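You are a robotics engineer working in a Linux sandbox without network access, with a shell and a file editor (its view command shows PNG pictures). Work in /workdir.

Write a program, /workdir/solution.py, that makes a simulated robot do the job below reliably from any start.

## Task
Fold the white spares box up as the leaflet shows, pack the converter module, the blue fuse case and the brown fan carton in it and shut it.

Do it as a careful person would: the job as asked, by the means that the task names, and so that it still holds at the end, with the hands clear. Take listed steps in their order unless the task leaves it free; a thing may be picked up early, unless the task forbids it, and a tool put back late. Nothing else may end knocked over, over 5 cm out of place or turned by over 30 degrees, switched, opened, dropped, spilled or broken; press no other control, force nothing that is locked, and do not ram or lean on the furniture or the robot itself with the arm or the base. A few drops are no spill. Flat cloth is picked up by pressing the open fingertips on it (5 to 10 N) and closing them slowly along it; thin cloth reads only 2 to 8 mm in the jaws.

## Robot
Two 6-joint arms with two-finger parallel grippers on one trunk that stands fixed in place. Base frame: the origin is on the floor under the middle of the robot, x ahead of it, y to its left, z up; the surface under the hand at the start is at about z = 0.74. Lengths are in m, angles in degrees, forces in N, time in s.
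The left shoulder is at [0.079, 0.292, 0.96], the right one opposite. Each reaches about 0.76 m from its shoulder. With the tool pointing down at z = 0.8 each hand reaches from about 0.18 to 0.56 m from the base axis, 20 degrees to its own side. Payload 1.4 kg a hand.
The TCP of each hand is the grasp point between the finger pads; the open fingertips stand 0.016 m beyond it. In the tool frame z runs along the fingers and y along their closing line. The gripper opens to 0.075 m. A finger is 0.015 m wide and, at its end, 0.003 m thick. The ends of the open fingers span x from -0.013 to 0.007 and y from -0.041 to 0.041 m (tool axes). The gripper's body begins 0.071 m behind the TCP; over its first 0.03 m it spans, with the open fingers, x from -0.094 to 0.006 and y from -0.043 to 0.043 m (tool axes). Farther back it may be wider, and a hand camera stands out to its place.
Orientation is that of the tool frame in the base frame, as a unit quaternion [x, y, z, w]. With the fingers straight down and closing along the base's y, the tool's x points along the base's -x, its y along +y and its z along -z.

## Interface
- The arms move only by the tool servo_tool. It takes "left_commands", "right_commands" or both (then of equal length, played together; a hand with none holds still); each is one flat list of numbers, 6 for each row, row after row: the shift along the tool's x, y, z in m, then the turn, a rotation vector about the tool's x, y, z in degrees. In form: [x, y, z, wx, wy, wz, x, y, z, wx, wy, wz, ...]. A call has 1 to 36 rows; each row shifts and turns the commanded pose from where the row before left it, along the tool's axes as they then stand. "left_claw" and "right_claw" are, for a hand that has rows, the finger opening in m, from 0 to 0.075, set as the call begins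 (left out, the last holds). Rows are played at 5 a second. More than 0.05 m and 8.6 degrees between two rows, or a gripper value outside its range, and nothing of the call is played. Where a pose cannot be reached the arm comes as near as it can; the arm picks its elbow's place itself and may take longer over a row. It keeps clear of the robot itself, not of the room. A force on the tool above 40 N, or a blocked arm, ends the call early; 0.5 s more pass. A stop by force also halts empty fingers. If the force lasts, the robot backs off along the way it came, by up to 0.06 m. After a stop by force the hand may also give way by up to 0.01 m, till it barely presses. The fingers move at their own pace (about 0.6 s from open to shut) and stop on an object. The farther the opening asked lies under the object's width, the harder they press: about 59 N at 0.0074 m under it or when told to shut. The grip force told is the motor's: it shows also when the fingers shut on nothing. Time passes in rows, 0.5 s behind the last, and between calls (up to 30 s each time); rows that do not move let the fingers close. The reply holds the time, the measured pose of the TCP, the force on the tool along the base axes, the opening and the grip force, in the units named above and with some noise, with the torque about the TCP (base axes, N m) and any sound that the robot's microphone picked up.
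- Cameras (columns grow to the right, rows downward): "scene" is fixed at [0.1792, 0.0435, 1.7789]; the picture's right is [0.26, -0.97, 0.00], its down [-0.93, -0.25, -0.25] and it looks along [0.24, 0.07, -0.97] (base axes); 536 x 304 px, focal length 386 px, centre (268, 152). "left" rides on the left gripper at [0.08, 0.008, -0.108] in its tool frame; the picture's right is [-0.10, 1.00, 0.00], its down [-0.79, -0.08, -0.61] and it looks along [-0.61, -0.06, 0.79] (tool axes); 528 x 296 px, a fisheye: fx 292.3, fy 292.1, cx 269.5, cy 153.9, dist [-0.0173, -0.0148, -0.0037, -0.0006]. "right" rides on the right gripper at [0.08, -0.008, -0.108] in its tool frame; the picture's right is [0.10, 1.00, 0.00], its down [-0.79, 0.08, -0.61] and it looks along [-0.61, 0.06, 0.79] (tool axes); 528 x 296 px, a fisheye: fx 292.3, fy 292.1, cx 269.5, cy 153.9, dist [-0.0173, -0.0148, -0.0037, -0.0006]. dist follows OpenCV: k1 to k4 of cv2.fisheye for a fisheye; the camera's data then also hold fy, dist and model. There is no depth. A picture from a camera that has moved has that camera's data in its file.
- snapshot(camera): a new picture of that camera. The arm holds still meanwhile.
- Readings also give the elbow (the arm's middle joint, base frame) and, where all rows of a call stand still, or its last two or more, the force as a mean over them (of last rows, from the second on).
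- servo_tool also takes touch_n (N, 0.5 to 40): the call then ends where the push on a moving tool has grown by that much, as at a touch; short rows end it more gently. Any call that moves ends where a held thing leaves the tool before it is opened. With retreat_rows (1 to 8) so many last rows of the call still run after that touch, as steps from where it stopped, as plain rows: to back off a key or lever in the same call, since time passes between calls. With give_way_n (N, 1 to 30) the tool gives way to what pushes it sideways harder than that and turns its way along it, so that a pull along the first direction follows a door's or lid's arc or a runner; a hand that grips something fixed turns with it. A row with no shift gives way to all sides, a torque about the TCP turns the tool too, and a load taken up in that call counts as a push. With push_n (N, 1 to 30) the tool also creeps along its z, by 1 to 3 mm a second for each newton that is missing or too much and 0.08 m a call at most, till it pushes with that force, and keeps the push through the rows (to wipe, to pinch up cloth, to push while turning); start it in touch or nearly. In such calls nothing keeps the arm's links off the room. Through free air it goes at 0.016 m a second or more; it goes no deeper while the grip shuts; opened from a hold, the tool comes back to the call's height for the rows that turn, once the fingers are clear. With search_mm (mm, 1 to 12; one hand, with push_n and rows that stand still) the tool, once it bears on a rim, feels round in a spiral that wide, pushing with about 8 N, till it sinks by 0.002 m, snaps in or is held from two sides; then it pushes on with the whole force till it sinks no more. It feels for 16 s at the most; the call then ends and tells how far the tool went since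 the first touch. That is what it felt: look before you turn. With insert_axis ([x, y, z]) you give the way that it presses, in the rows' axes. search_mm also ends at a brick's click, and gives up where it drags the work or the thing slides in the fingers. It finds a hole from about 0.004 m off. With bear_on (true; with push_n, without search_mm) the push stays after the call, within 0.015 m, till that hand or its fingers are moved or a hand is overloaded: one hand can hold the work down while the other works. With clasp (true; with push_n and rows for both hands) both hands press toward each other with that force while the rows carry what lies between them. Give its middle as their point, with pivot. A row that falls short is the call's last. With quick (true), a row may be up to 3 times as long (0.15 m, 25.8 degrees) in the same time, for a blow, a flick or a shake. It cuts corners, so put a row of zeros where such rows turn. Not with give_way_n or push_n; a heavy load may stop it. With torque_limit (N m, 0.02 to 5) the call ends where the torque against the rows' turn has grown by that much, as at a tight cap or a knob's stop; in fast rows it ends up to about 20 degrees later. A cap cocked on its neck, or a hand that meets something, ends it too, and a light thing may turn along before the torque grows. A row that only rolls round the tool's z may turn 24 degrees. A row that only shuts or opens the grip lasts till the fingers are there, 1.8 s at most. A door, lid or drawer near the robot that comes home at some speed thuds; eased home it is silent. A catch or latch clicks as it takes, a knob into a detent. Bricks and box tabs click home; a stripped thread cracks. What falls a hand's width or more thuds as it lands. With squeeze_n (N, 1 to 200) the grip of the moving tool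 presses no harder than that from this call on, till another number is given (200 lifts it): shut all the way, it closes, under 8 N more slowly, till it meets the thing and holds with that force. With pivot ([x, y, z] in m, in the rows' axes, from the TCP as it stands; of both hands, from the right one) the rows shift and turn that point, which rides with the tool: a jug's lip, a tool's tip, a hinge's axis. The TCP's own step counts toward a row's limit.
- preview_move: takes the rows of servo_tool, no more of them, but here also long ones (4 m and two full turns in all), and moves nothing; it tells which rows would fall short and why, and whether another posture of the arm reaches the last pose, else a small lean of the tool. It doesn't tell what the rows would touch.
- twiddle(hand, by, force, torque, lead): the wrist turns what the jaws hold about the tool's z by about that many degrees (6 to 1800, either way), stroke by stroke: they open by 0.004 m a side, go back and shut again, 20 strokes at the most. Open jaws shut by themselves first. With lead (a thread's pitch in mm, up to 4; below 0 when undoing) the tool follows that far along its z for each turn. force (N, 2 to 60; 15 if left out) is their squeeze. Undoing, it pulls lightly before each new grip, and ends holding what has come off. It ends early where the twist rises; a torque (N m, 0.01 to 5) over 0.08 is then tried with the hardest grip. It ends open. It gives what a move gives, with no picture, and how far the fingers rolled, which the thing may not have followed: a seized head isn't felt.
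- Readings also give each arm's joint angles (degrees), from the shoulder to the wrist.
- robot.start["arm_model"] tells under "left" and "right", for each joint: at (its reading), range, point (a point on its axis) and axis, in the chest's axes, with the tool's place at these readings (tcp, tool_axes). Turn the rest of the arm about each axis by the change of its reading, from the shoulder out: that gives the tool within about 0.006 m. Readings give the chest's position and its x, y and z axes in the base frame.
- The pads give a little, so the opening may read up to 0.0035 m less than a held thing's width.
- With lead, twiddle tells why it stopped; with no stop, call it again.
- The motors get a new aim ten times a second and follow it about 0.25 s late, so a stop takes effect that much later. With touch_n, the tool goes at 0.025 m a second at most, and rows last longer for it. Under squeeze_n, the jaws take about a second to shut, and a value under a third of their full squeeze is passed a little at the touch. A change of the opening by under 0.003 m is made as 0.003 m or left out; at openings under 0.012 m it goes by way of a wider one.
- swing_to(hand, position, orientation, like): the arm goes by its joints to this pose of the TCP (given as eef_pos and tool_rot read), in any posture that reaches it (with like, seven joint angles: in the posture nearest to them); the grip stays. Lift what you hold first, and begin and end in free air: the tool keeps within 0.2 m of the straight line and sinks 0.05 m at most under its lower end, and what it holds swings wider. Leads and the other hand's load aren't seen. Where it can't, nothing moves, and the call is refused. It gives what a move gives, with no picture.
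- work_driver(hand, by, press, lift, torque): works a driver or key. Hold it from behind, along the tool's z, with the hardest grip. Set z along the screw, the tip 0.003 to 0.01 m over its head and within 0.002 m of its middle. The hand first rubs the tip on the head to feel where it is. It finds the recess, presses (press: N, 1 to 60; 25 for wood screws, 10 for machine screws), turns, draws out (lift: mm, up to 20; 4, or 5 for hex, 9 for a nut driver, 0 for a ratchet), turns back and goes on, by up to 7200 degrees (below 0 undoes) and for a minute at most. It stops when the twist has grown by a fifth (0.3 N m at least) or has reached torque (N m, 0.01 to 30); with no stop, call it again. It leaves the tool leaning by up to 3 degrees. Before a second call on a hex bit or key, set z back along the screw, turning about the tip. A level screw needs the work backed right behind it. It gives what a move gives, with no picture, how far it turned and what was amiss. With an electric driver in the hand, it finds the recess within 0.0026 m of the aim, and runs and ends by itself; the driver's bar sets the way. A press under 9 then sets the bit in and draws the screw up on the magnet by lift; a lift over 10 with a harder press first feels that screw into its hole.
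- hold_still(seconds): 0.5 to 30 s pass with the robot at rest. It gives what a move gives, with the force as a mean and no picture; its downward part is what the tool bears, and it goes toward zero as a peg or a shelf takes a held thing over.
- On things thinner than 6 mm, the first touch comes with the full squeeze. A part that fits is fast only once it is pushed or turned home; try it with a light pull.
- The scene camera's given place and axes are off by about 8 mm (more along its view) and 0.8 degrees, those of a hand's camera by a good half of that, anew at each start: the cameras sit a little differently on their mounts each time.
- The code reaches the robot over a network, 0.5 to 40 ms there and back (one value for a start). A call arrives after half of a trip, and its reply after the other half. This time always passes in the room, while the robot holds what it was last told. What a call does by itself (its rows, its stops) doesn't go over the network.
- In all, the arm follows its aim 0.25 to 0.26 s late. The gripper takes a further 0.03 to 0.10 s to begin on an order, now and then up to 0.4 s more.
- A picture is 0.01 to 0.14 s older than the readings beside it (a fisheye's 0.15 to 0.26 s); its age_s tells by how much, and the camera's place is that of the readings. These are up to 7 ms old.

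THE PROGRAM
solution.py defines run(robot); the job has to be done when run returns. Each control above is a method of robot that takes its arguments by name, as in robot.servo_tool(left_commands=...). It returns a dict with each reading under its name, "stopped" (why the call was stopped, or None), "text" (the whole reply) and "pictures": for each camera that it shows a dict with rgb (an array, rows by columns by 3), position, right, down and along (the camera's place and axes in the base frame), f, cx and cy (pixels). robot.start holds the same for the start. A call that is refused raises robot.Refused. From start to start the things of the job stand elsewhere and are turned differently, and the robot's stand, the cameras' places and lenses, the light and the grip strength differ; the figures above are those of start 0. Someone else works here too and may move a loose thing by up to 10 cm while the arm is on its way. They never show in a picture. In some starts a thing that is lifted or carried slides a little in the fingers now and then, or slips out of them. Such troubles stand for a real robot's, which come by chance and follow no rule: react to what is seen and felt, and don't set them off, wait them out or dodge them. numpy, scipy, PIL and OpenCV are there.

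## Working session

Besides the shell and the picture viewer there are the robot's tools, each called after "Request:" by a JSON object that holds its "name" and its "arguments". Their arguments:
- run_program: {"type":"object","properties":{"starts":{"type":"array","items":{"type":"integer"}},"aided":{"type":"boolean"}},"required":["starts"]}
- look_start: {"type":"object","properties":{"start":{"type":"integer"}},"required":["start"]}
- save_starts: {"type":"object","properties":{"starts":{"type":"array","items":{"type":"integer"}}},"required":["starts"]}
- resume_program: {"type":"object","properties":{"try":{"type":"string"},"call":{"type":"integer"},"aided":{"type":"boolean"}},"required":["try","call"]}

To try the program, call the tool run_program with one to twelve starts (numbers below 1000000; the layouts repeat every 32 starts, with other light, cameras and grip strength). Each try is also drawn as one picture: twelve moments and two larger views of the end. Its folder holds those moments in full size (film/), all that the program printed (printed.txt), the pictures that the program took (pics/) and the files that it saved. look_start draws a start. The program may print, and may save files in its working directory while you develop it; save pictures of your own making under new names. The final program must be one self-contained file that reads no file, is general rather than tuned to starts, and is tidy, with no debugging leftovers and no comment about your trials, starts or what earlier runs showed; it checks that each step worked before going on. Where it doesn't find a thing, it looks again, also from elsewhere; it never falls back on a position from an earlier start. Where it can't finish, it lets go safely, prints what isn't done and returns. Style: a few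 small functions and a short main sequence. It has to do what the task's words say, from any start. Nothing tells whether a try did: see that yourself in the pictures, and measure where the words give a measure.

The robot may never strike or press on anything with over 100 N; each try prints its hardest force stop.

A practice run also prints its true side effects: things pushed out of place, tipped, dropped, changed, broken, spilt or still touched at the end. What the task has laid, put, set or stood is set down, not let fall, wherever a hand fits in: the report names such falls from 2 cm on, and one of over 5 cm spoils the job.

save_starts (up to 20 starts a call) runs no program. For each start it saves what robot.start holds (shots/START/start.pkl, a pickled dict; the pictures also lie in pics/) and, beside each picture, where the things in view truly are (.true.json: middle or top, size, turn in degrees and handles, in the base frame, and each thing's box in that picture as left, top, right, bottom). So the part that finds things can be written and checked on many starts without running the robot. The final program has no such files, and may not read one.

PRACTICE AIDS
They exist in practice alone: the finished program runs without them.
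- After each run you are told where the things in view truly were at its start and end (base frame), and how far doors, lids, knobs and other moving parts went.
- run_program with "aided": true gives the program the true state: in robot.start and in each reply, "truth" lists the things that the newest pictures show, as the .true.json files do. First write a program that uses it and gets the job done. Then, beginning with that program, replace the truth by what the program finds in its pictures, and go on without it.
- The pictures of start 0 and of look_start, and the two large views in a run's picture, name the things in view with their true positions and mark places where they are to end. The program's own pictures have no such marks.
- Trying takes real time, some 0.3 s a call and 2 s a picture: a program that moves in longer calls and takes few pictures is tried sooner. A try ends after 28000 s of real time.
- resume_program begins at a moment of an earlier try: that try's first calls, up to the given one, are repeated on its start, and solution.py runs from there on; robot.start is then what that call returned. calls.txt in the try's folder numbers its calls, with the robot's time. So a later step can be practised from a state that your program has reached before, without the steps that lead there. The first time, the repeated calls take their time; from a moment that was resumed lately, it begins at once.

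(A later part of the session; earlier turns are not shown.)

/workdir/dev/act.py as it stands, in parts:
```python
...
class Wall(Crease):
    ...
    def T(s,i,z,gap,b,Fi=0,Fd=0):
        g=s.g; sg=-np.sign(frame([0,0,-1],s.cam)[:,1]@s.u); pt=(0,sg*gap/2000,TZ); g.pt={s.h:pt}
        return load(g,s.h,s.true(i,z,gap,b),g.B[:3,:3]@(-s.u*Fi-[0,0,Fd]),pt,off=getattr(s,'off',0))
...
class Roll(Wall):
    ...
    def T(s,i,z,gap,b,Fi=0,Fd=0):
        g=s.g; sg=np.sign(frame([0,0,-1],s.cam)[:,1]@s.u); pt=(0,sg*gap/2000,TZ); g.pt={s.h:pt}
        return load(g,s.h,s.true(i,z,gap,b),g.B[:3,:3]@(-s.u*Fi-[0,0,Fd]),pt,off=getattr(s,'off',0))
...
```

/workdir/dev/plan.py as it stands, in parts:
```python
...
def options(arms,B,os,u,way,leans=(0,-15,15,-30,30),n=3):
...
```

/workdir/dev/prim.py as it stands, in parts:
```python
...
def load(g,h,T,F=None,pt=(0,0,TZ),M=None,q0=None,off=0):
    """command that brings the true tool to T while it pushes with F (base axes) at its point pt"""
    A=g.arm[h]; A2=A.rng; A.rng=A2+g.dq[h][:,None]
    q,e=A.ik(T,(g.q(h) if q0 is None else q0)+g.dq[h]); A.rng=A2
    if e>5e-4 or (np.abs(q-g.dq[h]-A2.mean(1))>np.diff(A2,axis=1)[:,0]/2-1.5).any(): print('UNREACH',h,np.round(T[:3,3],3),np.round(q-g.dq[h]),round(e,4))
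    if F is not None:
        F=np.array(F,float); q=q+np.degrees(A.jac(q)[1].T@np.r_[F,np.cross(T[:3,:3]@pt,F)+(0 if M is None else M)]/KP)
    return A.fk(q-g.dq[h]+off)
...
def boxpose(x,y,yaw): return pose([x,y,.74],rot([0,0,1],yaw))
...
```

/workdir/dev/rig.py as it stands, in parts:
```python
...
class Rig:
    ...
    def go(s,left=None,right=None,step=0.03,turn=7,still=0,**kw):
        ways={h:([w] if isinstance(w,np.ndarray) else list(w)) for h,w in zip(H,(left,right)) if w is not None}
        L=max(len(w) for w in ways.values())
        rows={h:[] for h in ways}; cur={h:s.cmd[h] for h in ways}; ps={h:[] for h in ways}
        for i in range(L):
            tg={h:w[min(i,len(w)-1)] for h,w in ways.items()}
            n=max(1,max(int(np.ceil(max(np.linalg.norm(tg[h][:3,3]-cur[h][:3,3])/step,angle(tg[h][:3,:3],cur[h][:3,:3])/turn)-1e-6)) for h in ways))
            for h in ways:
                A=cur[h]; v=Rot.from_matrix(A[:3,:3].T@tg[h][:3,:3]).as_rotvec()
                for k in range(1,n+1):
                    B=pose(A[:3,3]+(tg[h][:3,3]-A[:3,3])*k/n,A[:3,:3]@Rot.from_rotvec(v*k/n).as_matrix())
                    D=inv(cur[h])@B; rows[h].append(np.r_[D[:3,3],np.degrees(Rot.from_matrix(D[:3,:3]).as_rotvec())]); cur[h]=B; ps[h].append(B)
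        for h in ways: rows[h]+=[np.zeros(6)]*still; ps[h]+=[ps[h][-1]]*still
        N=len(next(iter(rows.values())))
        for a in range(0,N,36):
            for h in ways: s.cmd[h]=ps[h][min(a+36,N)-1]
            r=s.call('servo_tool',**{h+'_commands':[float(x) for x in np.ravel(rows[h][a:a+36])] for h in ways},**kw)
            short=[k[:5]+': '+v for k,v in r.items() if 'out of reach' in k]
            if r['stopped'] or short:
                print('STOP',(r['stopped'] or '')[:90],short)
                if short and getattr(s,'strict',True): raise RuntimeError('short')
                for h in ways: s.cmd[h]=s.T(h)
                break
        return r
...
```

```bash
cd /workdir && cat dev/prim.py dev/plan.py dev/act.py
```

```text
from cal import *
TZ=.0154
def load(g,h,T,F=None,pt=(0,0,TZ),M=None,q0=None,off=0):
    """command that brings the true tool to T while it pushes with F (base axes) at its point pt"""
    A=g.arm[h]; A2=A.rng; A.rng=A2+g.dq[h][:,None]
    q,e=A.ik(T,(g.q(h) if q0 is None else q0)+g.dq[h]); A.rng=A2
    if e>5e-4 or (np.abs(q-g.dq[h]-A2.mean(1))>np.diff(A2,axis=1)[:,0]/2-1.5).any(): print('UNREACH',h,np.round(T[:3,3],3),np.round(q-g.dq[h]),round(e,4))
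    if F is not None:
        F=np.array(F,float); q=q+np.degrees(A.jac(q)[1].T@np.r_[F,np.cross(T[:3,:3]@pt,F)+(0 if M is None else M)]/KP)
    return A.fk(q-g.dq[h]+off)
def at(p,R,pt=(0,0,TZ)): return pose(np.array(p)-R@np.array(pt),R)
def boxpose(x,y,yaw): return pose([x,y,.74],rot([0,0,1],yaw))
def yawof(B): return np.degrees(np.arctan2(B[1,0],B[0,0]))
def drag(g,h,B1,spot,xdir,F=10,tries=3):
    """spot (mm) and camera direction in the box frame"""
    for _ in range(tries):
        g.snap('scene'); B0=truebox(g); d=inv(B0)@B1
        print('drag err',np.round(d[:2,3]*1000),round(yawof(d),1))
        if np.linalg.norm(d[:2,3])<.006 and abs(yawof(d))<2: break
        Tb=lambda z:at(np.r_[spot,z]/1000,frame([0,0,-1],xdir))
        g.go(**{h:[load(g,h,B0@Tb(70)),load(g,h,B0@Tb(10))],h+'_claw':.075})
        g.go(**{h:load(g,h,B0@Tb(3),[0,0,-F])},step=.01)
        n=int(max(np.linalg.norm(d[:2,3])/.02,abs(yawof(d))/5))+1; off=np.zeros(6); A=g.arm[h]
        for k in list(range(1,n+1))+[n]*2:
            T=pose(B0[:3,3]+(B1[:3,3]-B0[:3,3])*k/n,rot([0,0,1],yawof(B0)+yawof(d)*k/n))@Tb(3)
            g.go(**{h:load(g,h,T,[0,0,-F],off=off)})
            X=true(g,h); X[2,3]=T[2,3]; off=off+.8*(A.ik(T,g.q(h))[0]-A.ik(X,g.q(h))[0])
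        X=true(g,h); g.go(**{h:[load(g,h,X),load(g,h,pose(X[:3,3]+[0,0,.07],X[:3,:3]))]},step=.02)
    g.B=truebox(g)
class Crease:
    def __init__(s,g,h,o,u,cam,lean=0):
        s.g=g; s.h=h; s.o=np.array(o,float)/1000; s.u=np.array(u,float); s.cam=np.array(cam,float); s.lean=lean
    def T(s,uA,zA,gap,b,F=0):
        g=s.g; R0=frame([0,0,-1],s.cam); sg=-np.sign(R0[:,1]@s.u)
        R=rot(np.cross(s.u,[0,0,1]),b)@R0@rot([0,1,0],s.lean)
        pt=(0 if abs(s.lean)<2 else -.007 if s.lean>0 else .0063,sg*gap/2000,TZ); g.pt={s.h:pt}
        T=g.B@at(s.o+s.u*uA/1000+[0,0,zA/1000],R,pt)
        return load(g,s.h,T,[0,0,-F],pt)
    def go(s,*way,claw=None,**kw):
        if claw is not None: kw[s.h+'_claw']=claw/1000
        return s.g.go(**{s.h:[s.T(*w) for w in way]},**kw)
    def gap(s): return s.g.r[s.h+'_finger_gap']*1000
def ratchet(c,key,r,tops=(20,45,50,50,50),sq=15,F=25,b0=-4):
    g=c.g; a=lambda: g.truth[key]['now']
    for i,top in enumerate(tops):
        w=8+r*np.cos(np.radians(a())); w0=min(75,w+8)
        c.go((-8+w-w0+4,12,w0,b0),claw=w0,squeeze_n=200); c.go((-8+w-w0+4,3,w0,b0,3),step=.005); c.go((-8,3,w,b0,3),claw=w,still=1)
        c.go((-8,3,w,b0,F)); c.go((-8,3,w,b0,F),claw=0,squeeze_n=sq,still=4); a1=a(); w=c.gap()
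        if w<25: print('pinched',a1); return
        c.go((-6,3,w-3,top/2,F),(-4,3,w-6,top,F),turn=6,still=1); o=(a(),round(c.gap()))
        c.go((-4,3,c.gap()+8,top,8),claw=min(75,c.gap()+8),still=1,squeeze_n=200); c.go((-10,3,75,top,3),claw=75,still=1); c.go((-15,12,75,0)); g.B=truebox(g)
        print(g.n,'squeezed',a1,round(w),'top',o,'rest',a())
def swing(c,b,r=20.5,F=6):
    t=np.radians(b); return (-r*np.sin(t)-1.5*np.cos(t),1.5+r*np.cos(t)-1.5*np.sin(t),3,b,F)
def ratchet(c,key,r,tops=(20,45,50,50,50),sq=14,F=25,b0=-2.5):
    g=c.g; a=lambda: g.truth[key]['now']
    for i,top in enumerate(tops):
        e=r*np.cos(np.radians(a())); w=e+10; d=min(20,(75-e)*.62)
        c.go((-d,12,75,b0),claw=75,squeeze_n=200); c.go((-d,3,75,b0,3),step=.005); c.go((-d/2-5,3,w,b0,3),claw=w,still=1)
        c.go((-d/2-5,3,w,b0,F)); c.go((-d/2-5,3,w,b0,F),claw=w-3.5,still=1); f0=g.r[c.h+'_grasp_force']
        c.go((-d/2-5,3,w,b0,F),claw=0,squeeze_n=sq,still=2); a1=a(); w=c.gap()
        if w<25: print('pinched',a1); return
        c.go((-8,3,w,top/2,F),(-6,3,w-3,top,F),turn=6,still=1); o=(a(),round(c.gap()),g.r[c.h+'_grasp_force'])
        c.go((-6,3,c.gap()+8,top,8),claw=min(75,c.gap()+8),still=1,squeeze_n=200); c.go((-10,3,75,top,3),claw=75,still=1); c.go((-15,12,75,0)); g.B=truebox(g)
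        print(g.n,'squeezed',a1,f0,round(w),'top',o,'rest',a())
from prim import *
HAND=np.array([(x,y,z) for x in(-94,6) for y in(-43,43) for z in(-71,-101)]+[(x,y,z) for x in(62,100) for y in(-25,25) for z in(-95,-128)])/1000
def margin(A,Ts,q=None,z0=.745):
    """smallest joint margin (deg), lowest hand point, beam clearance"""
    m=99; low=9; beam=9; qs=[]
    for T in Ts:
        if q is None:
            best=None
            for j6 in(-80,0,80):
                s=A.at.copy(); s[5]=j6; r=A.ik(T,s)
                if best is None or r[1]<best[1]: best=r
            q,e=best
        else: q,e=A.ik(T,q)
        if e>5e-4: return -e*1000,0,0,[q]
        m=min(m,(np.diff(A.rng,axis=1)[:,0]/2-np.abs(q-A.rng.mean(1))).min()); qs.append(q)
        P=app(T,HAND); pts=A.chain(q)[1]; low=min(low,P[:,2].min()-z0,pts[3:5,2].min()-.047-z0)
        P=np.vstack([P,T[:3,3]]); d=lambda P:np.hypot(np.maximum(P[:,0]-.167,0),np.maximum(P[:,2]-.86,0)).min()
        beam=min(beam,d(P),d(pts[3:5])-.047)
    return m,low,beam,qs
def creaseT(B,o,u,cam,lean,uA,zA,gap,b):
    o=np.array(o,float)/1000; u=np.array(u,float)
    R0=frame([0,0,-1],cam); sg=-np.sign(R0[:,1]@u)
    R=rot(np.cross(u,[0,0,1]),b)@R0@rot([0,1,0],lean)
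    pt=(0 if abs(lean)<2 else -.007 if lean>0 else .0063,sg*gap/2000,TZ)
    return B@at(o+u*uA/1000+[0,0,zA/1000],R,pt)
def options(arms,B,os,u,way,leans=(0,-15,15,-30,30),n=3):
    out=[]
    for h in H:
        for o in os:
            for sg in(1,-1):
                cam=sg*np.cross(u,[0,0,1])
                for l in leans:
                    m,low,beam,qs=margin(arms[h],[creaseT(B,o,u,cam,l,*w) for w in way])
                    if m>0: out.append((round(min(m,25)-abs(l)/5+min(0,low*1000-10)+min(0,beam*1000-40),1),h,o,cam.astype(int).tolist(),l,round(m),round(low*1000),round(beam*1000),np.round(qs[-1]).astype(int).tolist()))
    return sorted(out,key=lambda r:-r[0])[:n]
WAY=[(-12,3,70,0),(-8,3,50,25),(-8,3,40,50),(-18,12,3,58)]
if __name__=='__main__':
    g=pickle.load(open('runs/028_start0/state_175.pkl','rb')); arms=g['arm']
    print(arms['left'].rng.tolist(),arms['right'].rng.tolist())
    for x,y,yaw in[(.40,.11,0),(.40,.11,15),(.40,.11,30),(.46,.11,0),(.46,.11,25),(.40,.2,0),(.46,.2,0),(.46,.2,-20)]:
        print(x,y,yaw)
        for r in options(arms,boxpose(x,y,yaw),[(-101.5,d,0) for d in(-45,45)],(-1,0,0),WAY,n=2): print('   ',r)
from plan import *
def best_q(A,T,q0=None):
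    rs=[]
    for j6 in(-80,0,80):
        s=A.at.copy(); s[5]=j6; rs.append(A.ik(T,s))
    return min(rs,key=lambda r:r[1])[0]
def up(T,z): T=T.copy(); T[2,3]=max(T[2,3],z); return T
def travel(g,h,T,z=.85,claw=None):
    """to the true pose T by way of height z"""
    A=g.arm[h]; kw={} if claw is None else {h+'_claw':claw/1000}
    q0=A.ik(up(true(g,h),z),g.q(h)+g.dq[h])[0]; q1=best_q(A,up(T,z))
    if true(g,h)[2,3]<z-.005: g.go(**{h:A.fk(q0-g.dq[h])})
    n=int(np.abs(q1-q0).max()/12)+1; W=[]
    for k in range(1,n+1):
        q=q0+(q1-q0)*k/n; X=A.fk(q)
        if X[2,3]<z-.01: q=A.ik(up(X,z),q)[0]
        W.append(A.fk(q-g.dq[h]))
    g.go(**{h:W},step=.045,turn=8,squeeze_n=200,**kw)
    g.go(**{h:load(g,h,T)})
def settle(g,h,T,n=2,F=None,pt=(0,0,TZ)):
    A=g.arm[h]; off=np.zeros(6)
    for _ in range(n):
        off=off+.7*(A.ik(T,g.q(h)+g.dq[h])[0]-g.dq[h]-g.q(h)); g.go(**{h:load(g,h,T,F,pt,off=off)})
    return off
def crease(g,o,u,way,hands=H,leans=(0,-15,15,-30,30)):
    r=[x for x in options(g.arm,g.B,o,u,way,leans,n=99) if x[1] in hands][0]; print(r)
    c=Crease(g,r[1],r[2],u,r[3],r[4]); c.true=lambda *w:creaseT(g.B,r[2],u,r[3],r[4],*w)
    return c
def slide(g,h,Tb,B1):
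    """carry the pinched box to B1; Tb: tool pose in the box frame"""
    B0=g.B; d=inv(B0)@B1; n=int(max(np.linalg.norm(d[:2,3])/.025,abs(yawof(d))/6))+1
    W=[pose(B0[:3,3]+(B1[:3,3]-B0[:3,3])*k/n,rot([0,0,1],yawof(B0)+yawof(d)*k/n))@Tb for k in range(1,n+1)]
    g.go(**{h:[load(g,h,T) for T in W]}); settle(g,h,W[-1]); g.B=B1
def park(g,h):
    s=1 if h=='left' else -1
    travel(g,h,pose([.30,.36*s,.97],DOWN),claw=75)
def ratchet(c,key,r,tops=(20,32,32,32,32,32),sq=16,F=28,b0=-2.5,hold=8):
    g=c.g; a=lambda: round(sum(g.truth[k]['now'] for k in key.split()),1)
    for i,top in enumerate(tops):
        e=r*np.cos(np.radians(a())); w=e+10; d=min(20,(75-e)*.62)
        c.go((-d,12,75,b0),claw=75,squeeze_n=200); c.go((-d,3,75,b0,3),step=.005); c.go((-d/2-5,3,w,b0,3),claw=w,still=1)
        c.go((-d/2-5,3,w,b0,F)); c.go((-d/2-5,3,w,b0,F),claw=w-3.5,still=1); f0=g.r[c.h+'_grasp_force']
        c.go((-d/2-5,3,w,b0,F),claw=0,squeeze_n=sq,still=2); a1=a(); w=c.gap()
        if w<25: print('pinched',a1); return True
        c.go((-8,3,w,top/2,F),(-6,3,w-3,top,F),turn=6,still=1); a2=a(); g.call('hold_still',seconds=hold); o=(a2,a(),round(c.gap()))
        c.go((-6,3,c.gap()+8,top,8),claw=min(75,c.gap()+8),still=1,squeeze_n=200); c.go((-10,3,75,top,3),claw=75,still=1); c.go((-15,12,75,0)); g.B=truebox(g)
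        print(g.n,'squeezed',a1,f0,round(w),'top',o,'rest',a())
def bt(g,tip,z,x,pt=(0,0,TZ)): return g.B@at(np.array(tip,float)/1000,frame(z,x),pt)
def lean(az,deg):
    """tool direction, deg off the vertical toward azimuth az"""
    a,d=np.radians([az,deg]); return np.array([np.cos(a)*np.sin(d),np.sin(a)*np.sin(d),-np.cos(d)])
def hold(g,h,spot,z,x,F=25):
    T=lambda k:bt(g,np.r_[spot,3]-np.array(z)*k,z,x)
    print('hold margin',np.round(margin(g.arm[h],[T(0)])[:3],3))
    travel(g,h,T(80),claw=0); g.go(**{h:load(g,h,T(8))}); settle(g,h,T(8),1); g.go(**{h:load(g,h,T(0),[0,0,-3])},step=.004); g.go(**{h:load(g,h,T(0),[0,0,-F])})
def unhold(g,h,d=.08):
    X=true(g,h); g.go(**{h:[load(g,h,X),load(g,h,pose(X[:3,3]+[0,0,d],X[:3,:3]))]},step=.02)
def ear(g,h,sx,sy,z,x,key,top=135,r=42,zt=32,hold=20):
    sk='sR' if sx>0 else 'sL'; th=np.radians(g.truth[sk]['now']); out=53*np.cos(th)
    def P(a,zz=zt,o=0):
        a=np.radians(a); d=np.array([-sx*np.sin(a),sy*np.cos(a)]); n=np.array([sx*np.cos(a),sy*np.sin(a)])
        return bt(g,np.r_[np.array([sx*101.5,sy*78.2])+r*d+(8+o)*n,zz],z,x)
    print('ear margin',np.round(margin(g.arm[h],[P(a) for a in(0,60,top)])[:3],3))
    travel(g,h,P(0,75,out+10),claw=0); g.go(**{h:load(g,h,P(0,zt,out+10))}); o=[]
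    for a in range(0,top+1,15):
        g.go(**{h:load(g,h,P(a))}); o.append((a,g.truth[key]['now'],g.truth[sk]['now']))
    print(o); rep(g,key,[h]); g.call('hold_still',seconds=hold); m=g.truth[key]['now']
    g.go(**{h:[load(g,h,P(a)) for a in(top-20,top-40,top-60,top-75)]+[load(g,h,P(top-75,80))]}); print('max',m,'rest',g.truth[key]['now'],g.truth[sk]['now'])
def earT(B,sx,sy,a,cs,r=36,zt=30,o=0):
    a=np.radians(a); d=np.array([-sx*np.sin(a),sy*np.cos(a),0]); n=np.array([sx*np.cos(a),sy*np.sin(a),0])
    return B@pose([sx*.1015,0,.0015],rot([0,sx,0],6*min(1,a/1.2)))@at((np.array([0,sy*78.2,zt])+r*d+o*n)/1000,frame([0,0,-1],cs*d))
def ear(g,h,sx,sy,cs,top=128,hold=30):
    key='e'+('f' if sy<0 else 'b')+('R' if sx>0 else 'L'); sk='s'+key[2]; P=lambda a,**k:earT(g.B,sx,sy,a,cs,**k)
    m=margin(g.arm[h],[P(a) for a in(0,60,top)]); print(key,'margin',np.round(m[:3],3))
    travel(g,h,P(0,zt=75,o=12),claw=55); g.go(**{h:load(g,h,P(0,o=12))}); off=settle(g,h,P(0,o=12),1)
    g.go(**{h:load(g,h,P(0),off=off),h+'_claw':0},still=4); o=[(g.r[h+'_finger_gap'],g.truth[sk]['now'])]
    for a in (30,60,90,110,top):
        g.go(**{h:[load(g,h,P(a-10),off=off),load(g,h,P(a),off=off)]}); o.append((a,g.truth[key]['now'],g.truth[sk]['now'],g.r[h+'_ft_torque'][2]))
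    g.call("hold_still",seconds=hold); m=g.truth[key]['now']
    g.go(**{h:[load(g,h,P(a)) for a in(top-15,95,80)]}); g.go(**{h:load(g,h,P(80)),h+'_claw':.03},still=2); g.go(**{h:load(g,h,P(80,zt=85))}); rep(g,'max %.0f'%m,[h])
def regrip(g,h,o,u,B1,cam,th=70):
    c=Crease(g,h,o,u,cam,0); c.true=lambda *w:creaseT(g.B,o,u,cam,0,*w)
    travel(g,h,c.true(-15,70,55,0),claw=55); c.go((-15,25,55,0)); c.go((-1.5,25,3,0),claw=0,still=4)
    slide(g,h,inv(g.B)@c.true(-1.5,25,3,0),B1); c.go((-15,25,55,0),claw=55,still=2); c.go((-15,75,55,0))
TS=np.array([(0,0,10,6),(-8,0,-15,17),(-22,0,-45,32)]+[(x,y,-88,22) for x in(-76,-44,-12) for y in(-25,25)]+[(80,0,-108,24),(40,0,-115,14),(-43,0,-125,42)])/1000
def spheres(A,q):
    T,p,_=A.chain(q); t=np.linspace(0,1,6)[:,None]; w=app(T,TS[-1,:3])
    P=np.vstack([app(T,TS[:,:3]),p[1]+(p[2]-p[1])*t,p[2]+(p[3]-p[2])*t,p[3]+(p[4]-p[3])*t[::2],p[4]+(w-p[4])*t[::2]])
    return P,np.r_[TS[:,3],[.047]*15,[.042]*3]
def clear(a,b): return (np.linalg.norm(a[0][:,None]-b[0][None],axis=2)-a[1][:,None]-b[1][None]).min()
def other(h): return H[h=='left']
def autohold(g,h,spots,Ts,F=10,dry=False):
    o=other(h); sp=[spheres(g.arm[o],best_q(g.arm[o],T)) for T in Ts]; out=[]; A=g.arm[h]
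    for s in spots:
        p=app(g.B,np.r_[s,3]/1000); az=np.degrees(np.arctan2(*(p-A.pt[0])[1::-1]))
        for da,l in((0,0),(0,15),(0,30),(-45,25),(45,25),(0,40)):
            for ca in(90,-90,180):
                R=frame(lean(az+da,l),lean(az+ca,90)); m,low,beam,qs=margin(A,[at(p,R)])
                if m>0:
                    c=min(clear(spheres(A,qs[0]),v) for v in sp)
                    out.append((min(m,20)+min(c*1000-60,0)/2+min(beam*1000-70,0)/2+min(low*1000-55,0)/2-l/8,s,da,l,ca,int(m),int(c*1000),int(beam*1000),int(low*1000),g.B[:3,:3].T@R))
    b=max(out,key=lambda r:r[0]); print('holder',b[:-1])
    if not dry: hold(g,h,b[1],b[-1][:,2],b[-1][:,0],F)

def radhold(g,h,s,da,l,ca,F=10):
    p=app(g.B,np.r_[s,3]/1000); az=np.degrees(np.arctan2(*(p-g.arm[h].pt[0])[1::-1])); R=g.B[:3,:3].T@frame(lean(az+da,l),lean(az+ca,90))
    hold(g,h,s,R[:,2],R[:,0],F)
class Wall(Crease):
    """way point: finger A's tip (inward, up), gap, tilt (+ = body inward), force (inward, down)"""
    def true(s,i,z,gap,b,*F): return creaseT(s.g.B,s.o*1000,s.u,s.cam,s.lean,-i,z,gap,b)
    def T(s,i,z,gap,b,Fi=0,Fd=0):
        g=s.g; sg=-np.sign(frame([0,0,-1],s.cam)[:,1]@s.u); pt=(0,sg*gap/2000,TZ); g.pt={s.h:pt}
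        return load(g,s.h,s.true(i,z,gap,b),g.B[:3,:3]@(-s.u*Fi-[0,0,Fd]),pt,off=getattr(s,'off',0))
def ang(g,keys): return ' '.join('%s %.0f'%(k,g.truth[k]['now']) for k in keys.split())
def brief(g,h,tag,keys):
    B=truebox(g); T=inv(B)@true(g,h)
    print(g.n,tag,np.round(app(T,g.pt[h])*1000).astype(int),'F',np.round(B[:3,:3].T@g.F(h)).astype(int),'g%.0f'%(g.r[h+'_finger_gap']*1000),ang(g,keys),'t',g.truth['white spares box']['tilt'],*[v for k,v in g.r.items() if 'sound' in k or 'hear' in k])
CAP=np.array([5,5,4,20,20,8.])
def follow(c,*way,ds=9,gain=.7,extra=0,cb=None):
    g=c.g; h=c.h; A=g.arm[h]; c.off=getattr(c,'off',0)+np.zeros(6)
    for w in way:
        w=np.array(w,float); w0=np.array(getattr(c,'w',w),float); n=max(1,int(np.ceil(np.abs((w-w0)[:4]*[1,1,.7,1.5]).max()/ds)))
        for k in list(range(1,n+1))+[n]*extra:
            v=w0+(w-w0)*k/n; kw={'claw':v[2] if v[2]>3.1 else 0} if abs(w[2]-w0[2])>1 else {}
            c.go(v,**kw)
            c.off=np.clip(c.off+gain*(A.ik(c.true(*v),g.q(h)+g.dq[h])[0]-g.dq[h]-g.q(h)),-CAP,CAP)
        c.w=w
        if cb: cb(w)
def hinge_torque(c):
    g=c.g; h=c.h; B=truebox(g); ax=B[:3,:3]@np.cross(c.u,[0,0,1]); p=app(B,c.o)
    return -float(ax@(np.array(g.r[h+'_ft_torque'])+np.cross(true(g,h)[:3,3]-p,g.F(h))))
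K='fw wt iw sL sR efL efR'
def four_ears(g):
    park(g,'right'); radhold(g,'right',(0,-172),0,30,90); g.B=truebox(g)
    for e in[(1,1,1),(1,-1,1),(-1,1,-1)]: ear(g,'left',*e)
    unhold(g,'right'); g.B=truebox(g); radhold(g,'right',(75,-175),50,35,135); g.B=truebox(g)
    ear(g,'left',-1,-1,-1); unhold(g,'right'); park(g,'right'); g.snap('scene'); g.B=truebox(g)
def inner_up(g,B1):
    c=crease(g,[(-25,-134.5,0)],(0,-1,0),[(-12,3,70,0),(-8,3,50,25),(-8,3,45,50)],['left'],(0,))
    travel(g,c.h,c.true(-12,70,75,0),claw=75); g.snap(c.h)
    ratchet(c,'wt iw',58.8,tops=(30,40,40,40,40,40),hold=30,b0=-4)
    g.B=truebox(g); c=Wall(g,'left',(-25,-134.5,0),(0,-1,0),(-1,0,0))
    c.go((18,3,18,0)); c.go((12,3,40,0),claw=40,still=2,squeeze_n=200); c.go((10,25,40,0)); g.B=truebox(g); c.go((-3,25,3,0),claw=0,still=4); g.B=truebox(g)
    slide(g,'left',inv(g.B)@c.true(-3,25,3,0),B1); c.go((5,25,50,0),claw=50,still=2); c.go((5,90,50,0)); g.B=truebox(g)
def front_up(g,h='right'):
    c=Wall(g,h,(-10,-81.5,0),(0,-1,0),(-1,0,0),-20)
    def P(a,p):
        r=np.radians; return (-53*np.cos(r(a))-33*np.cos(r(p))-2*np.sin(r(p)),1.5+53*np.sin(r(a))+32*np.sin(r(p)),3,p-90)
    travel(g,h,c.true(-75,85,50,-25),claw=50); c.go((-52,38,50,-25)); c.off=settle(g,h,c.true(-52,38,50,-25),1)
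    c.go(P(0,65),claw=0,still=4); brief(g,h,'pinch',K); c.w=P(0,65)
    follow(c,*[P(a,65+a*.4) for a in(20,40,55,70)]); brief(g,h,'up',K)
    g.call('hold_still',seconds=30); c.off=0; c.go(P(50,75)); c.go((-25,80,50,-15),claw=50,still=2); c.go((-40,125,75,-15),claw=75); c.go((-100,125,75,-15),(-100,70,75,-15)); g.B=truebox(g); brief(g,h,'free',K); g.snap(h)
class Roll(Wall):
    """way point: finger B's tip (inward, up), gap, tilt (+ = body inward), force (inward, down)"""
    def true(s,i,z,gap,b,*F):
        t=np.radians(b); return creaseT(s.g.B,s.o*1000,s.u,s.cam,s.lean,-(i+gap*np.cos(t)),z-gap*np.sin(t),gap,b)
    def T(s,i,z,gap,b,Fi=0,Fd=0):
        g=s.g; sg=np.sign(frame([0,0,-1],s.cam)[:,1]@s.u); pt=(0,sg*gap/2000,TZ); g.pt={s.h:pt}
        return load(g,s.h,s.true(i,z,gap,b),g.B[:3,:3]@(-s.u*Fi-[0,0,Fd]),pt,off=getattr(s,'off',0))
def polar(r,a,o=0): 
    a=np.radians(a); return (-r*np.cos(a)-o*np.sin(a),1.5+r*np.sin(a)-o*np.cos(a))
def ear(g,h,sx,sy,cs,top=142,hold=30,r=44,zt=33):
    key='e'+('f' if sy<0 else 'b')+('R' if sx>0 else 'L'); sk='s'+key[2]; P=lambda a,zt=zt,o=0:earT(g.B,sx,sy,a,cs,r,zt,o)
    m=margin(g.arm[h],[P(a) for a in(0,60,top)])
    travel(g,h,P(0,zt=75,o=12),claw=55); g.go(**{h:load(g,h,P(0,o=12))}); off=settle(g,h,P(0,o=12),1)
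    g.go(**{h:load(g,h,P(0),off=off),h+'_claw':0},still=4); o=[g.r[h+'_finger_gap']]
    for a in (60,110,top):
        g.go(**{h:[load(g,h,P(b),off=off) for b in range(a-(45 if a<120 else 20),a+1,5)]}); o.append((a,g.truth[key]['now'],g.truth[sk]['now']))
    g.call("hold_still",seconds=hold); mx=g.truth[key]['now']
    g.go(**{h:[load(g,h,P(a)) for a in(top-15,top-30,95,88)]}); g.go(**{h:load(g,h,P(88)),h+'_claw':.03},still=2); g.go(**{h:load(g,h,P(88,zt=85))})
    print(g.n,key,'margin %.0f'%m[0],o,'max',mx,'rest',g.truth[key]['now'],sk,g.truth[sk]['now'])
def AB(A,zB,iB=-3):
    return (iB,zB,np.hypot(A[0]-iB,A[1]-zB),-np.degrees(np.arctan2(A[1]-zB,A[0]-iB)))
def AG(A,gap,b):
    t=np.radians(b); return (A[0]-gap*np.cos(t),A[1]+gap*np.sin(t),gap,b)
def anchor(g,h):
    g.anc=(h,app(true(g,h),[0,0,TZ]),g.B.copy())
_take=Rig.take
def take(s,r):
    _take(s,r)
    if getattr(s,'anc',None) and 'clock' in r:
        h,p,B=s.anc; s.B=B.copy(); s.B[:2,3]+=(app(true(s,h),[0,0,TZ])-p)[:2]
Rig.take=take
def PR(fw,wt,iw,r,o=2):
    d=lambda a:np.array([-np.cos(np.radians(a)),np.sin(np.radians(a))])
    return np.array([0,1.5])+53*d(fw)+6.8*d(fw+wt)+r*d(fw+wt+iw)+o*d(fw+wt+iw-90)
```

```bash
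cd /workdir && cat runs/045_start0/solution.py; cat runs/045_start0/printed.txt | cut -c1-170; echo ------; cat runs/053_start0/solution.py; cat runs/053_start0/printed.txt | cut -c1-170
```

```text
import sys; sys.path.insert(0,'/workdir/dev')
from act import *
def run(robot):
    g=resume(robot,'042_start0',383)
    try: main(g)
    finally: g.dump()
def main(g):
    g.snap('scene'); g.B=truebox(g); h='right'
    unhold(g,'left'); g.B=truebox(g)
    c=crease(g,[(-25,-134.5,0)],(0,-1,0),[(-12,3,70,0),(-8,3,50,25)],['left'],(0,))
    travel(g,c.h,c.true(-12,70,75,0),claw=75); g.snap(c.h)
    ratchet(c,'wt iw',58.8,tops=(35,),hold=.5,b0=-4,sq=12); print(ang(g,K))
    g.B=truebox(g); hold(g,'left',(-10,35),lean(-90,15),(-1,0,0),25); g.snap('scene'); g.B=truebox(g); print(ang(g,K)); g.save()
    c=Roll(g,h,(-10,-81.5,0),(0,-1,0),(-1,0,0),-20); cb=lambda w:brief(g,h,np.round(w[:4]),K)
    travel(g,h,c.true(-128,70,75,-58),claw=75); g.snap(h); c.go((-128,8,75,-58)); c.off=settle(g,h,c.true(-128,8,75,-58),1); c.go((-128,0,75,-58,0,2)); cb((0,0))
    c.go((-100,0,75,-58,1,2)); cb((0,0)); c.w=(-100,0,75,-58)
    follow(c,(-96,12,75,-58),*[(*polar(92,a,2),75,-58) for a in(20,35,50)],cb=cb); g.call('hold_still',seconds=10)
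    follow(c,(*polar(92,15,2),75,-58),(-125,20,75,-58),cb=cb,ds=25); g.save()
    c.go((-125,22,3,-52),claw=0,still=2); c.w=(-125,22,3,-52)
    follow(c,(-105,24,3,-52),*[(*polar(95,a,4),3,-52) for a in(25,45,65,80,88)],cb=cb,ds=14); g.save()
    follow(c,AG((14,97),30,-55),AB((30,87),38),AB((42,72),33),AB((48,56),28),AB((46,36),24),AB((34,21),18),AB((20,15),15),cb=cb,extra=1); g.snap(h); g.save()
    c.go((-3,15,10,0),claw=0,still=3,squeeze_n=15); cb((0,0)); c.go((-3,15,10,0),claw=0,still=3,squeeze_n=200); cb((0,0)); g.snap(h); g.save()
(25.0, 'left', (-25, -134.5, 0), [-1, 0, 0], 0, 38, 69, 108, [30, 44, 100, 24, 69, 32])
400 squeezed 1.0 5.5 65 top (41.8, 39.4, 52) rest 8.8
fw -0 wt 6 iw 3 sL 85 sR 85 efL 84 efR 68
hold margin [54.799  0.07   0.126]
fw 0 wt 6 iw 3 sL 85 sR 85 efL 84 efR 68
#### state 408 
414 [0 0] [ -10 -216   -5] F [-2 -2  4] g75 fw 0 wt 6 iw 3 sL 85 sR 85 efL 84 efR 68 t 0
STOP stopped in row 2 (right hand): the force on the tool passed its limit at 40 N (the reading []
415 [0 0] [  -4 -203   -4] F [ 2  1 -2] g75 fw 0 wt 6 iw 3 sL 85 sR 85 efL 84 efR 68 t 0
417 [-96.  12.  75. -58.] [  -8 -182    8] F [ 0  0 -2] g75 fw 3 wt 8 iw 6 sL 85 sR 85 efL 84 efR 68 t 0
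420 [-87.  31.  75. -58.] [  -6 -173   30] F [ 1 -1  1] g75 fw 10 wt 13 iw 9 sL 85 sR 85 efL 84 efR 68 t 0
423 [-77.  53.  75. -58.] [  -4 -161   53] F [ 0 -3 -2] g75 fw 20 wt 17 iw 12 sL 85 sR 84 efL 84 efR 68 t 1
426 [-61.  71.  75. -58.] [  -4 -143   74] F [-1 -3 -2] g75 fw 34 wt 18 iw 12 sL 85 sR 80 efL 84 efR 72 t 1
429 [-89.  23.  75. -58.] [  -5 -170   32] F [0 0 1] g75 fw 17 wt 9 iw 6 sL 85 sR 80 efL 84 efR 72 t 0
431 [-125.   20.   75.  -58.] [ -10 -213   19] F [ 0  1 -2] g75 fw 17 wt 9 iw 6 sL 85 sR 80 efL 84 efR 72 t 0
#### state 431 
434 [-105.   24.    3.  -52.] [  -8 -191   26] F [-1  0  0] g0 fw 17 wt 9 iw 6 sL 85 sR 80 efL 84 efR 72 t 0
436 [-88.  38.   3. -52.] [  -9 -179   36] F [ 1 -1  0] g0 fw 19 wt 9 iw 6 sL 85 sR 80 efL 84 efR 72 t 0
438 [-70.  66.   3. -52.] [  -8 -160   64] F [ 1 -1  0] g0 fw 31 wt 12 iw 8 sL 85 sR 80 efL 84 efR 72 t 0
440 [-44.  86.   3. -52.] [  -7 -133   86] F [ 0 -2 -3] g0 fw 47 wt 15 iw 10 sL 85 sR 78 efL 84 efR 77 t 0
442 [-20.  94.   3. -52.] [  -4 -106  103] F [-2 -3  1] g0 fw 64 wt 16 iw 11 sL 85 sR 78 efL 86 efR 82 t 0
443 [ -7.  96.   3. -52.] [ -6 -93 103] F [-2 -3  0] g0 fw 71 wt 16 iw 11 sL 84 sR 78 efL 87 efR 85 t 0
#### state 443 
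447 [ -3.  72.  30. -55.] [  -2 -101   73] F [ 0 -1  1] g30 fw 78 wt 14 iw 10 sL 84 sR 78 efL 88 efR 86 t 0
452 [ -3.  38.  59. -56.] [  -2 -100   39] F [ 0 -2  2] g59 fw 89 wt 14 iw 10 sL 84 sR 78 efL 89 efR 89 t 0
456 [ -3.  33.  60. -41.] [  -1 -101   40] F [-1 -4  4] g59 fw 92 wt 26 iw 17 sL 84 sR 78 efL 108 efR 98 t 0
460 [ -3.  28.  58. -29.] [ -2 -98  36] F [-2 -2  7] g59 fw 92 wt 54 iw 18 sL 84 sR 81 efL 113 efR 104 t 0
464 [ -3.  24.  50. -14.] [ -3 -98  40] F [-5 -6 16] g50 fw 92 wt 56 iw 35 sL 84 sR 84 efL 107 efR 105 t 0
467 [-3. 18. 37. -5.] [ -4 -89  44] F [-8 -6 21] g36 fw 92 wt 55 iw 41 sL 85 sR 85 efL 106 efR 104 t 0
470 [-3. 15. 23. -0.] [  3 -90   0] F [-1  4  5] g23 fw 89 wt 73 iw 94 sL 88 sR 88 efL 90 efR 90 t 0
#### state 471 
472 [0 0] [  2 -86   2] F [1 2 3] g9 fw 90 wt 68 iw 112 sL 88 sR 88 efL 90 efR 90 t 0
473 [0 0] [  1 -87   1] F [-1 -1  2] g9 fw 90 wt 68 iw 112 sL 88 sR 88 efL 90 efR 90 t 0
#### state 474 
------
import sys; sys.path.insert(0,'/workdir/dev')
from act import *
def run(robot):
    g=resume(robot,'045_start0',431)
    try: main(g)
    finally: g.dump()
def main(g):
    g.go(left=load(g,'left',true(g,'left'),[0,0,-25]),still=1); print(g.F('left')); g.snap('scene'); g.B=truebox(g); h='right'; anchor(g,'left')
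    c=Roll(g,h,(-10,-81.5,0),(0,-1,0),(-1,0,0),-20); cb=lambda w:brief(g,h,np.round(w[:4]),K)
    c.go((-125,22,3,-52),claw=0,still=2); c.w=(-125,22,3,-52); g.snap(h)
    follow(c,(-105,24,3,-52),*[(*PR(a,14,10,40),3,-52) for a in(20,40,60,75)],ds=14); cb(c.w)
    follow(c,AG(PR(84,16,11,40),35,-55),*[AB(PR(*p),z) for p,z in[((88,25,14,40),38),((88,40,14,38),36),((87,55,14,34),33),((86,70,14,30),30),((86,85,14,27),27),((86,90,20,27),25)]],cb=cb,extra=1,ds=12); g.save()
    g.call('hold_still',seconds=30); cb(c.w); g.save()
    follow(c,*[AB(PR(88,88,iw,r),z) for iw,r,z in[(35,28,24),(50,30,22),(65,32,21),(75,33,21)]],cb=cb); g.snap(h); g.save()
    c.go((-3,21,10,0),claw=0,still=3,squeeze_n=15); cb((0,0)); c.go((-3,21,10,0),claw=0,still=3,squeeze_n=200); cb((0,0)); g.snap(h); g.save()
[-1.3  0.7  3.2]
446 [-10.  99.   3. -52.] [ -1 -90 109] F [-1 -3  0] g0 fw 72 wt 16 iw 11 sL 84 sR 78 efL 87 efR 85 t 0
450 [-12.  70.  35. -55.] [ -5 -98  68] F [ 0 -1  0] g36 fw 71 wt 12 iw 8 sL 84 sR 78 efL 87 efR 85 t 0
454 [ -3.  38.  62. -65.] [ -3 -86  41] F [ 1 -3  1] g62 fw 84 wt 7 iw 4 sL 84 sR 78 efL 89 efR 88 t 0
457 [ -3.  36.  60. -55.] [ -2 -81  45] F [ 0 -2  3] g59 fw 89 wt 8 iw 5 sL 84 sR 78 efL 90 efR 89 t 0
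459 [ -3.  33.  55. -49.] [ -1 -79  48] F [-2 -5  8] g55 fw 91 wt 8 iw 6 sL 84 sR 78 efL 96 efR 93 t 0
STOP stopped in row 1 (right hand): the held thing left the tool; the commanded pose is now the []
461 [ -3.  30.  49. -45.] [ -15 -144   -2] F [ 0 -3  8] g47 fw 42 wt 6 iw 3 sL 82 sR 78 efL 85 efR 84 t 0
463 [ -3.  27.  43. -40.] [  -4 -131   12] F [-1 -1  1] g43 fw 39 wt 6 iw 3 sL 82 sR 78 efL 85 efR 84 t 0
465 [ -3.  25.  41. -37.] [   0 -124   23] F [ 2  3 -2] g40 fw 39 wt 6 iw 3 sL 82 sR 78 efL 85 efR 84 t 0
#### state 465 
466 [ -3.  25.  41. -37.] [   0 -124   24] F [ 0  0 -1] g40 fw 39 wt 6 iw 3 sL 82 sR 78 efL 85 efR 84 t 0
#### state 466 
468 [ -3.  24.  38. -29.] [   0 -121   29] F [-1  0  0] g37 fw 43 wt 6 iw 4 sL 82 sR 78 efL 85 efR 84 t 0
470 [ -3.  22.  33. -23.] [   0 -123   24] F [0 0 1] g34 fw 44 wt 6 iw 4 sL 82 sR 78 efL 85 efR 84 t 0
472 [ -3.  21.  26. -15.] [  -1 -122   22] F [-2 -4  0] g26 fw 50 wt 7 iw 4 sL 82 sR 78 efL 85 efR 84 t 0
474 [-3. 21. 21. -9.] [   0 -120   26] F [-2 -1  2] g20 fw 54 wt 9 iw 6 sL 82 sR 78 efL 85 efR 84 t 0
#### state 475 
476 [0 0] [  0 -93  36] F [-1  0  3] g3 fw 84 wt 3 iw 2 sL 82 sR 78 efL 88 efR 88 t 0
477 [0 0] [  0 -94  36] F [1 3 3] g3 fw 84 wt 3 iw 2 sL 82 sR 78 efL 88 efR 88 t 0
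#### state 478 
```

View /workdir/v/leaf.png

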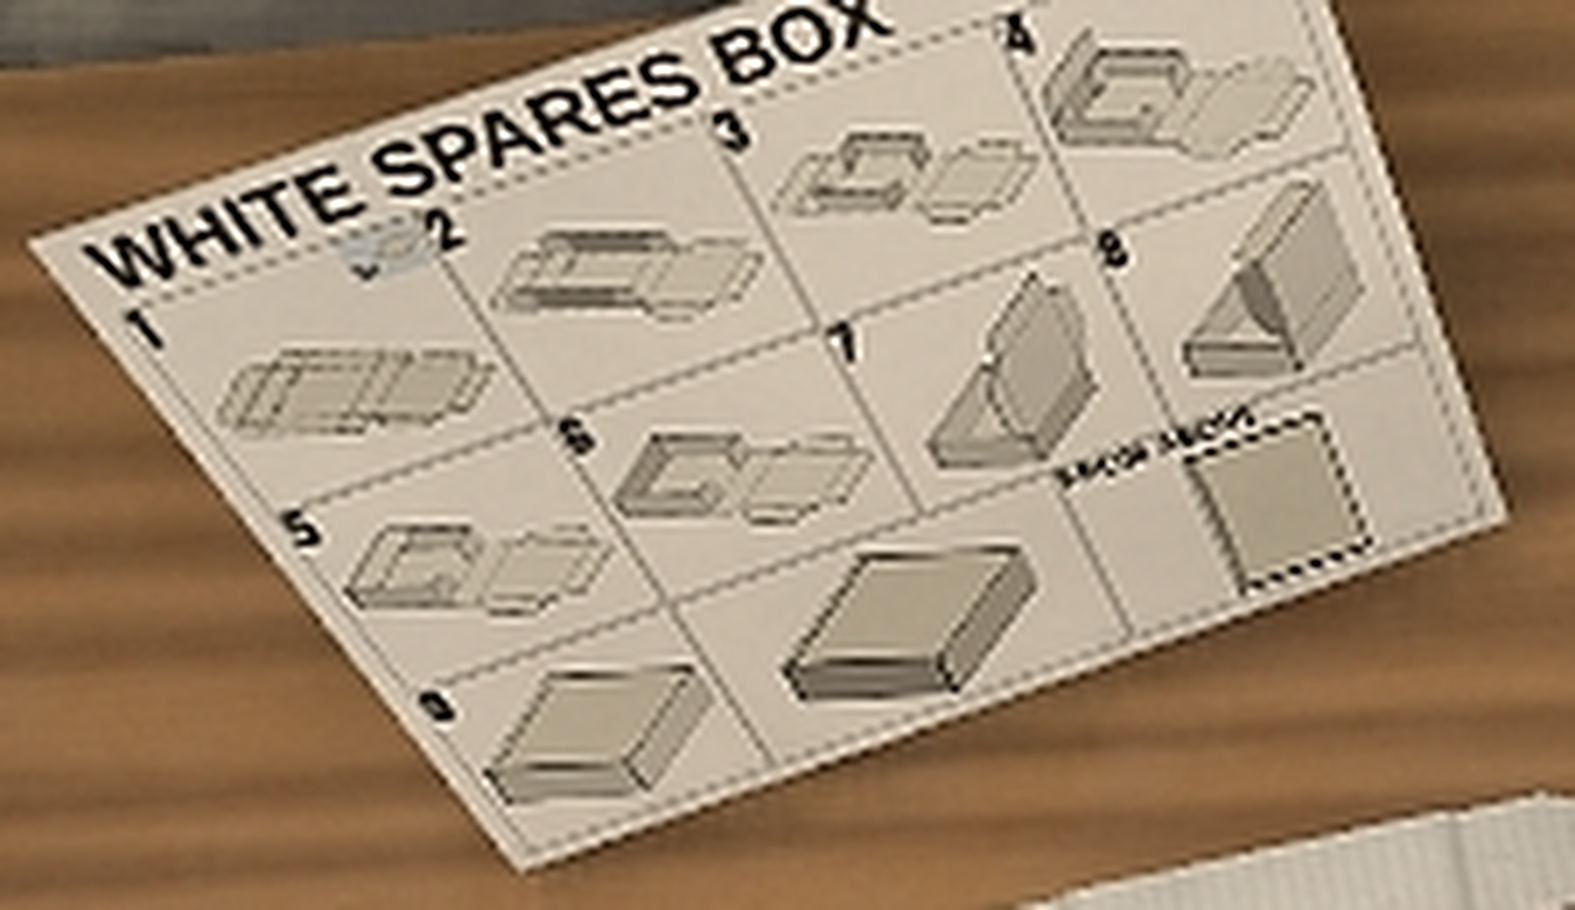

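```bash
cd /workdir
python3 - <<'E'
import re
s=open('/workdir/dev/rig.py').read()
s=s.replace("for h in ways: s.cmd[h]=s.T(h)\n                break","for h in H: s.cmd[h]=s.T(h)\n                break")
open('/workdir/dev/rig.py','w').write(s)
E
cat > /tmp/scan1.py <<'E'
import sys; sys.path.insert(0,'/workdir/dev')
from act import *
g=pickle.load(open('/workdir/runs/006_start0/state_24.pkl','rb')); arms=g['arm']
way=[(-15,3,70,-5),(-15,3,45,32),(-42,3,75,0),(-42,3,25,28)]
for x,y,yaw in[(.39,.27,0),(.39,.2,0),(.42,.2,0),(.46,.2,0),(.46,.27,0),(.52,.2,0),(.40,.2,20),(.46,.2,20),(.52,.2,20),(.46,.2,-20)]:
    B=boxpose(x,y,yaw); print(x,y,yaw)
    for nm,os,u in(('near',[(-101.5,d,0) for d in(0,)],(-1,0,0)),('far',[(101.5,d,0) for d in(0,)],(1,0,0))):
        r=options(arms,B,os,u,way,leans=(0,-15,15),n=2); print('   ',nm,[x[1:2]+x[3:8] for x in r])
E
python3 /tmp/scan1.py; cat runs/038_start0/printed.txt | cut -c1-150 | head -40
```

```text
0.39 0.27 0
    near [('left', [0, 1, 0], 0, 23, 60, 49), ('left', [0, 1, 0], 15, 26, 37, 49)]
    far [('left', [0, -1, 0], 0, 30, 60, 161), ('left', [0, 1, 0], 0, 30, 60, 163)]
0.39 0.2 0
    near [('left', [0, 1, 0], 0, 26, 60, 49), ('left', [0, 1, 0], -15, 24, 57, 49)]
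    far [('left', [0, 1, 0], 0, 26, 60, 166), ('left', [0, -1, 0], 15, 25, 37, 159)]
0.42 0.2 0
    near [('left', [0, 1, 0], -15, 25, 57, 78), ('left', [0, 1, 0], 0, 21, 60, 79)]
    far [('left', [0, -1, 0], 15, 25, 37, 186), ('left', [0, 1, 0], -15, 23, 57, 185)]
0.46 0.2 0
    near [('left', [0, -1, 0], 15, 20, 37, 119), ('left', [0, -1, 0], 0, 16, 60, 119)]
    far []
0.46 0.27 0
    near [('left', [0, -1, 0], 0, 16, 60, 119), ('left', [0, 1, 0], 0, 15, 60, 119)]
    far []
0.52 0.2 0
    near [('left', [0, -1, 0], 15, 6, 37, 179)]
    far []
0.4 0.2 20
    near [('left', [0, 1, 0], 0, 27, 60, 52), ('left', [0, 1, 0], -15, 32, 57, 43)]
    far [('left', [0, 1, 0], 0, 25, 60, 181), ('left', [0, 1, 0], -15, 39, 57, 169)]
0.46 0.2 20
    near [('left', [0, 1, 0], -15, 27, 57, 103), ('left', [0, 1, 0], 0, 15, 60, 112)]
    far [('left', [0, 1, 0], -15, 17, 57, 220), ('left', [0, -1, 0], 15, 7, 37, 194)]
0.52 0.2 20
    near [('left', [0, 1, 0], -15, 11, 57, 163)]
    far []
0.46 0.2 -20
    near [('left', [0, 1, 0], 0, 14, 60, 97), ('left', [0, 1, 0], 15, 16, 37, 92)]
    far []
(np.float64(21.4), 'left', (-101.5, 0, 0), [0, 1, 0], -15, 24, 49, 66, [17, 56, 80, 64, 52, -48])
(19.0, 'left', (-101.5, -40, 0), [0, 1, 0], -30, 26, 12, 63, [12, 60, 85, 47, 28, -32])
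15 103.5 tau 0.10 [-2.  3. 10.] 1.9 [ 28.  27. 121.   4.  66. -19.]
25 113.2 tau 0.16 [0. 1. 8.] 1.9 [ 23.  32. 115.  10.  56. -20.]
35 123.0 tau 0.12 [1. 2. 8.] 1.9 [ 19.  38. 108.  17.  47. -23.]
45 134.0 tau 0.16 [0. 1. 5.] 1.9 [ 16.  46. 100.  27.  38. -27.]
55 140.4 tau 0.52 [3. 1. 6.] 2.2 [ 14.  55.  89.  40.  31. -33.]
held 142.4 tau 0.37
rest 85.0
#### state 264 
(25.0, 'left', (101.5, 40, 0), [0, 1, 0], 0, 32, 18, 123, [33, 47, 122, -22, 141, -41])
15 104.2 tau 0.10 [ 1. -1.  4.] 1.9 [ 19.  43.  94.  31. 102. -42.]
25 114.2 tau 0.17 [ 1. -1.  6.] 1.9 [ 23.  40. 104.  19. 110. -41.]
35 124.0 tau 0.09 [-1. -1.  5.] 1.9 [ 26.  39. 112.   7. 119. -40.]
45 133.8 tau 0.18 [-0. -1.  5.] 1.9 [ 30.  40. 118.  -5. 128. -40.]
55 140.9 tau 0.69 [-1. -2.  7.] 2.2 [ 33.  43. 122. -17. 136. -41.]
held 142.6 tau 0.45
rest 85.1
#### state 279 
```

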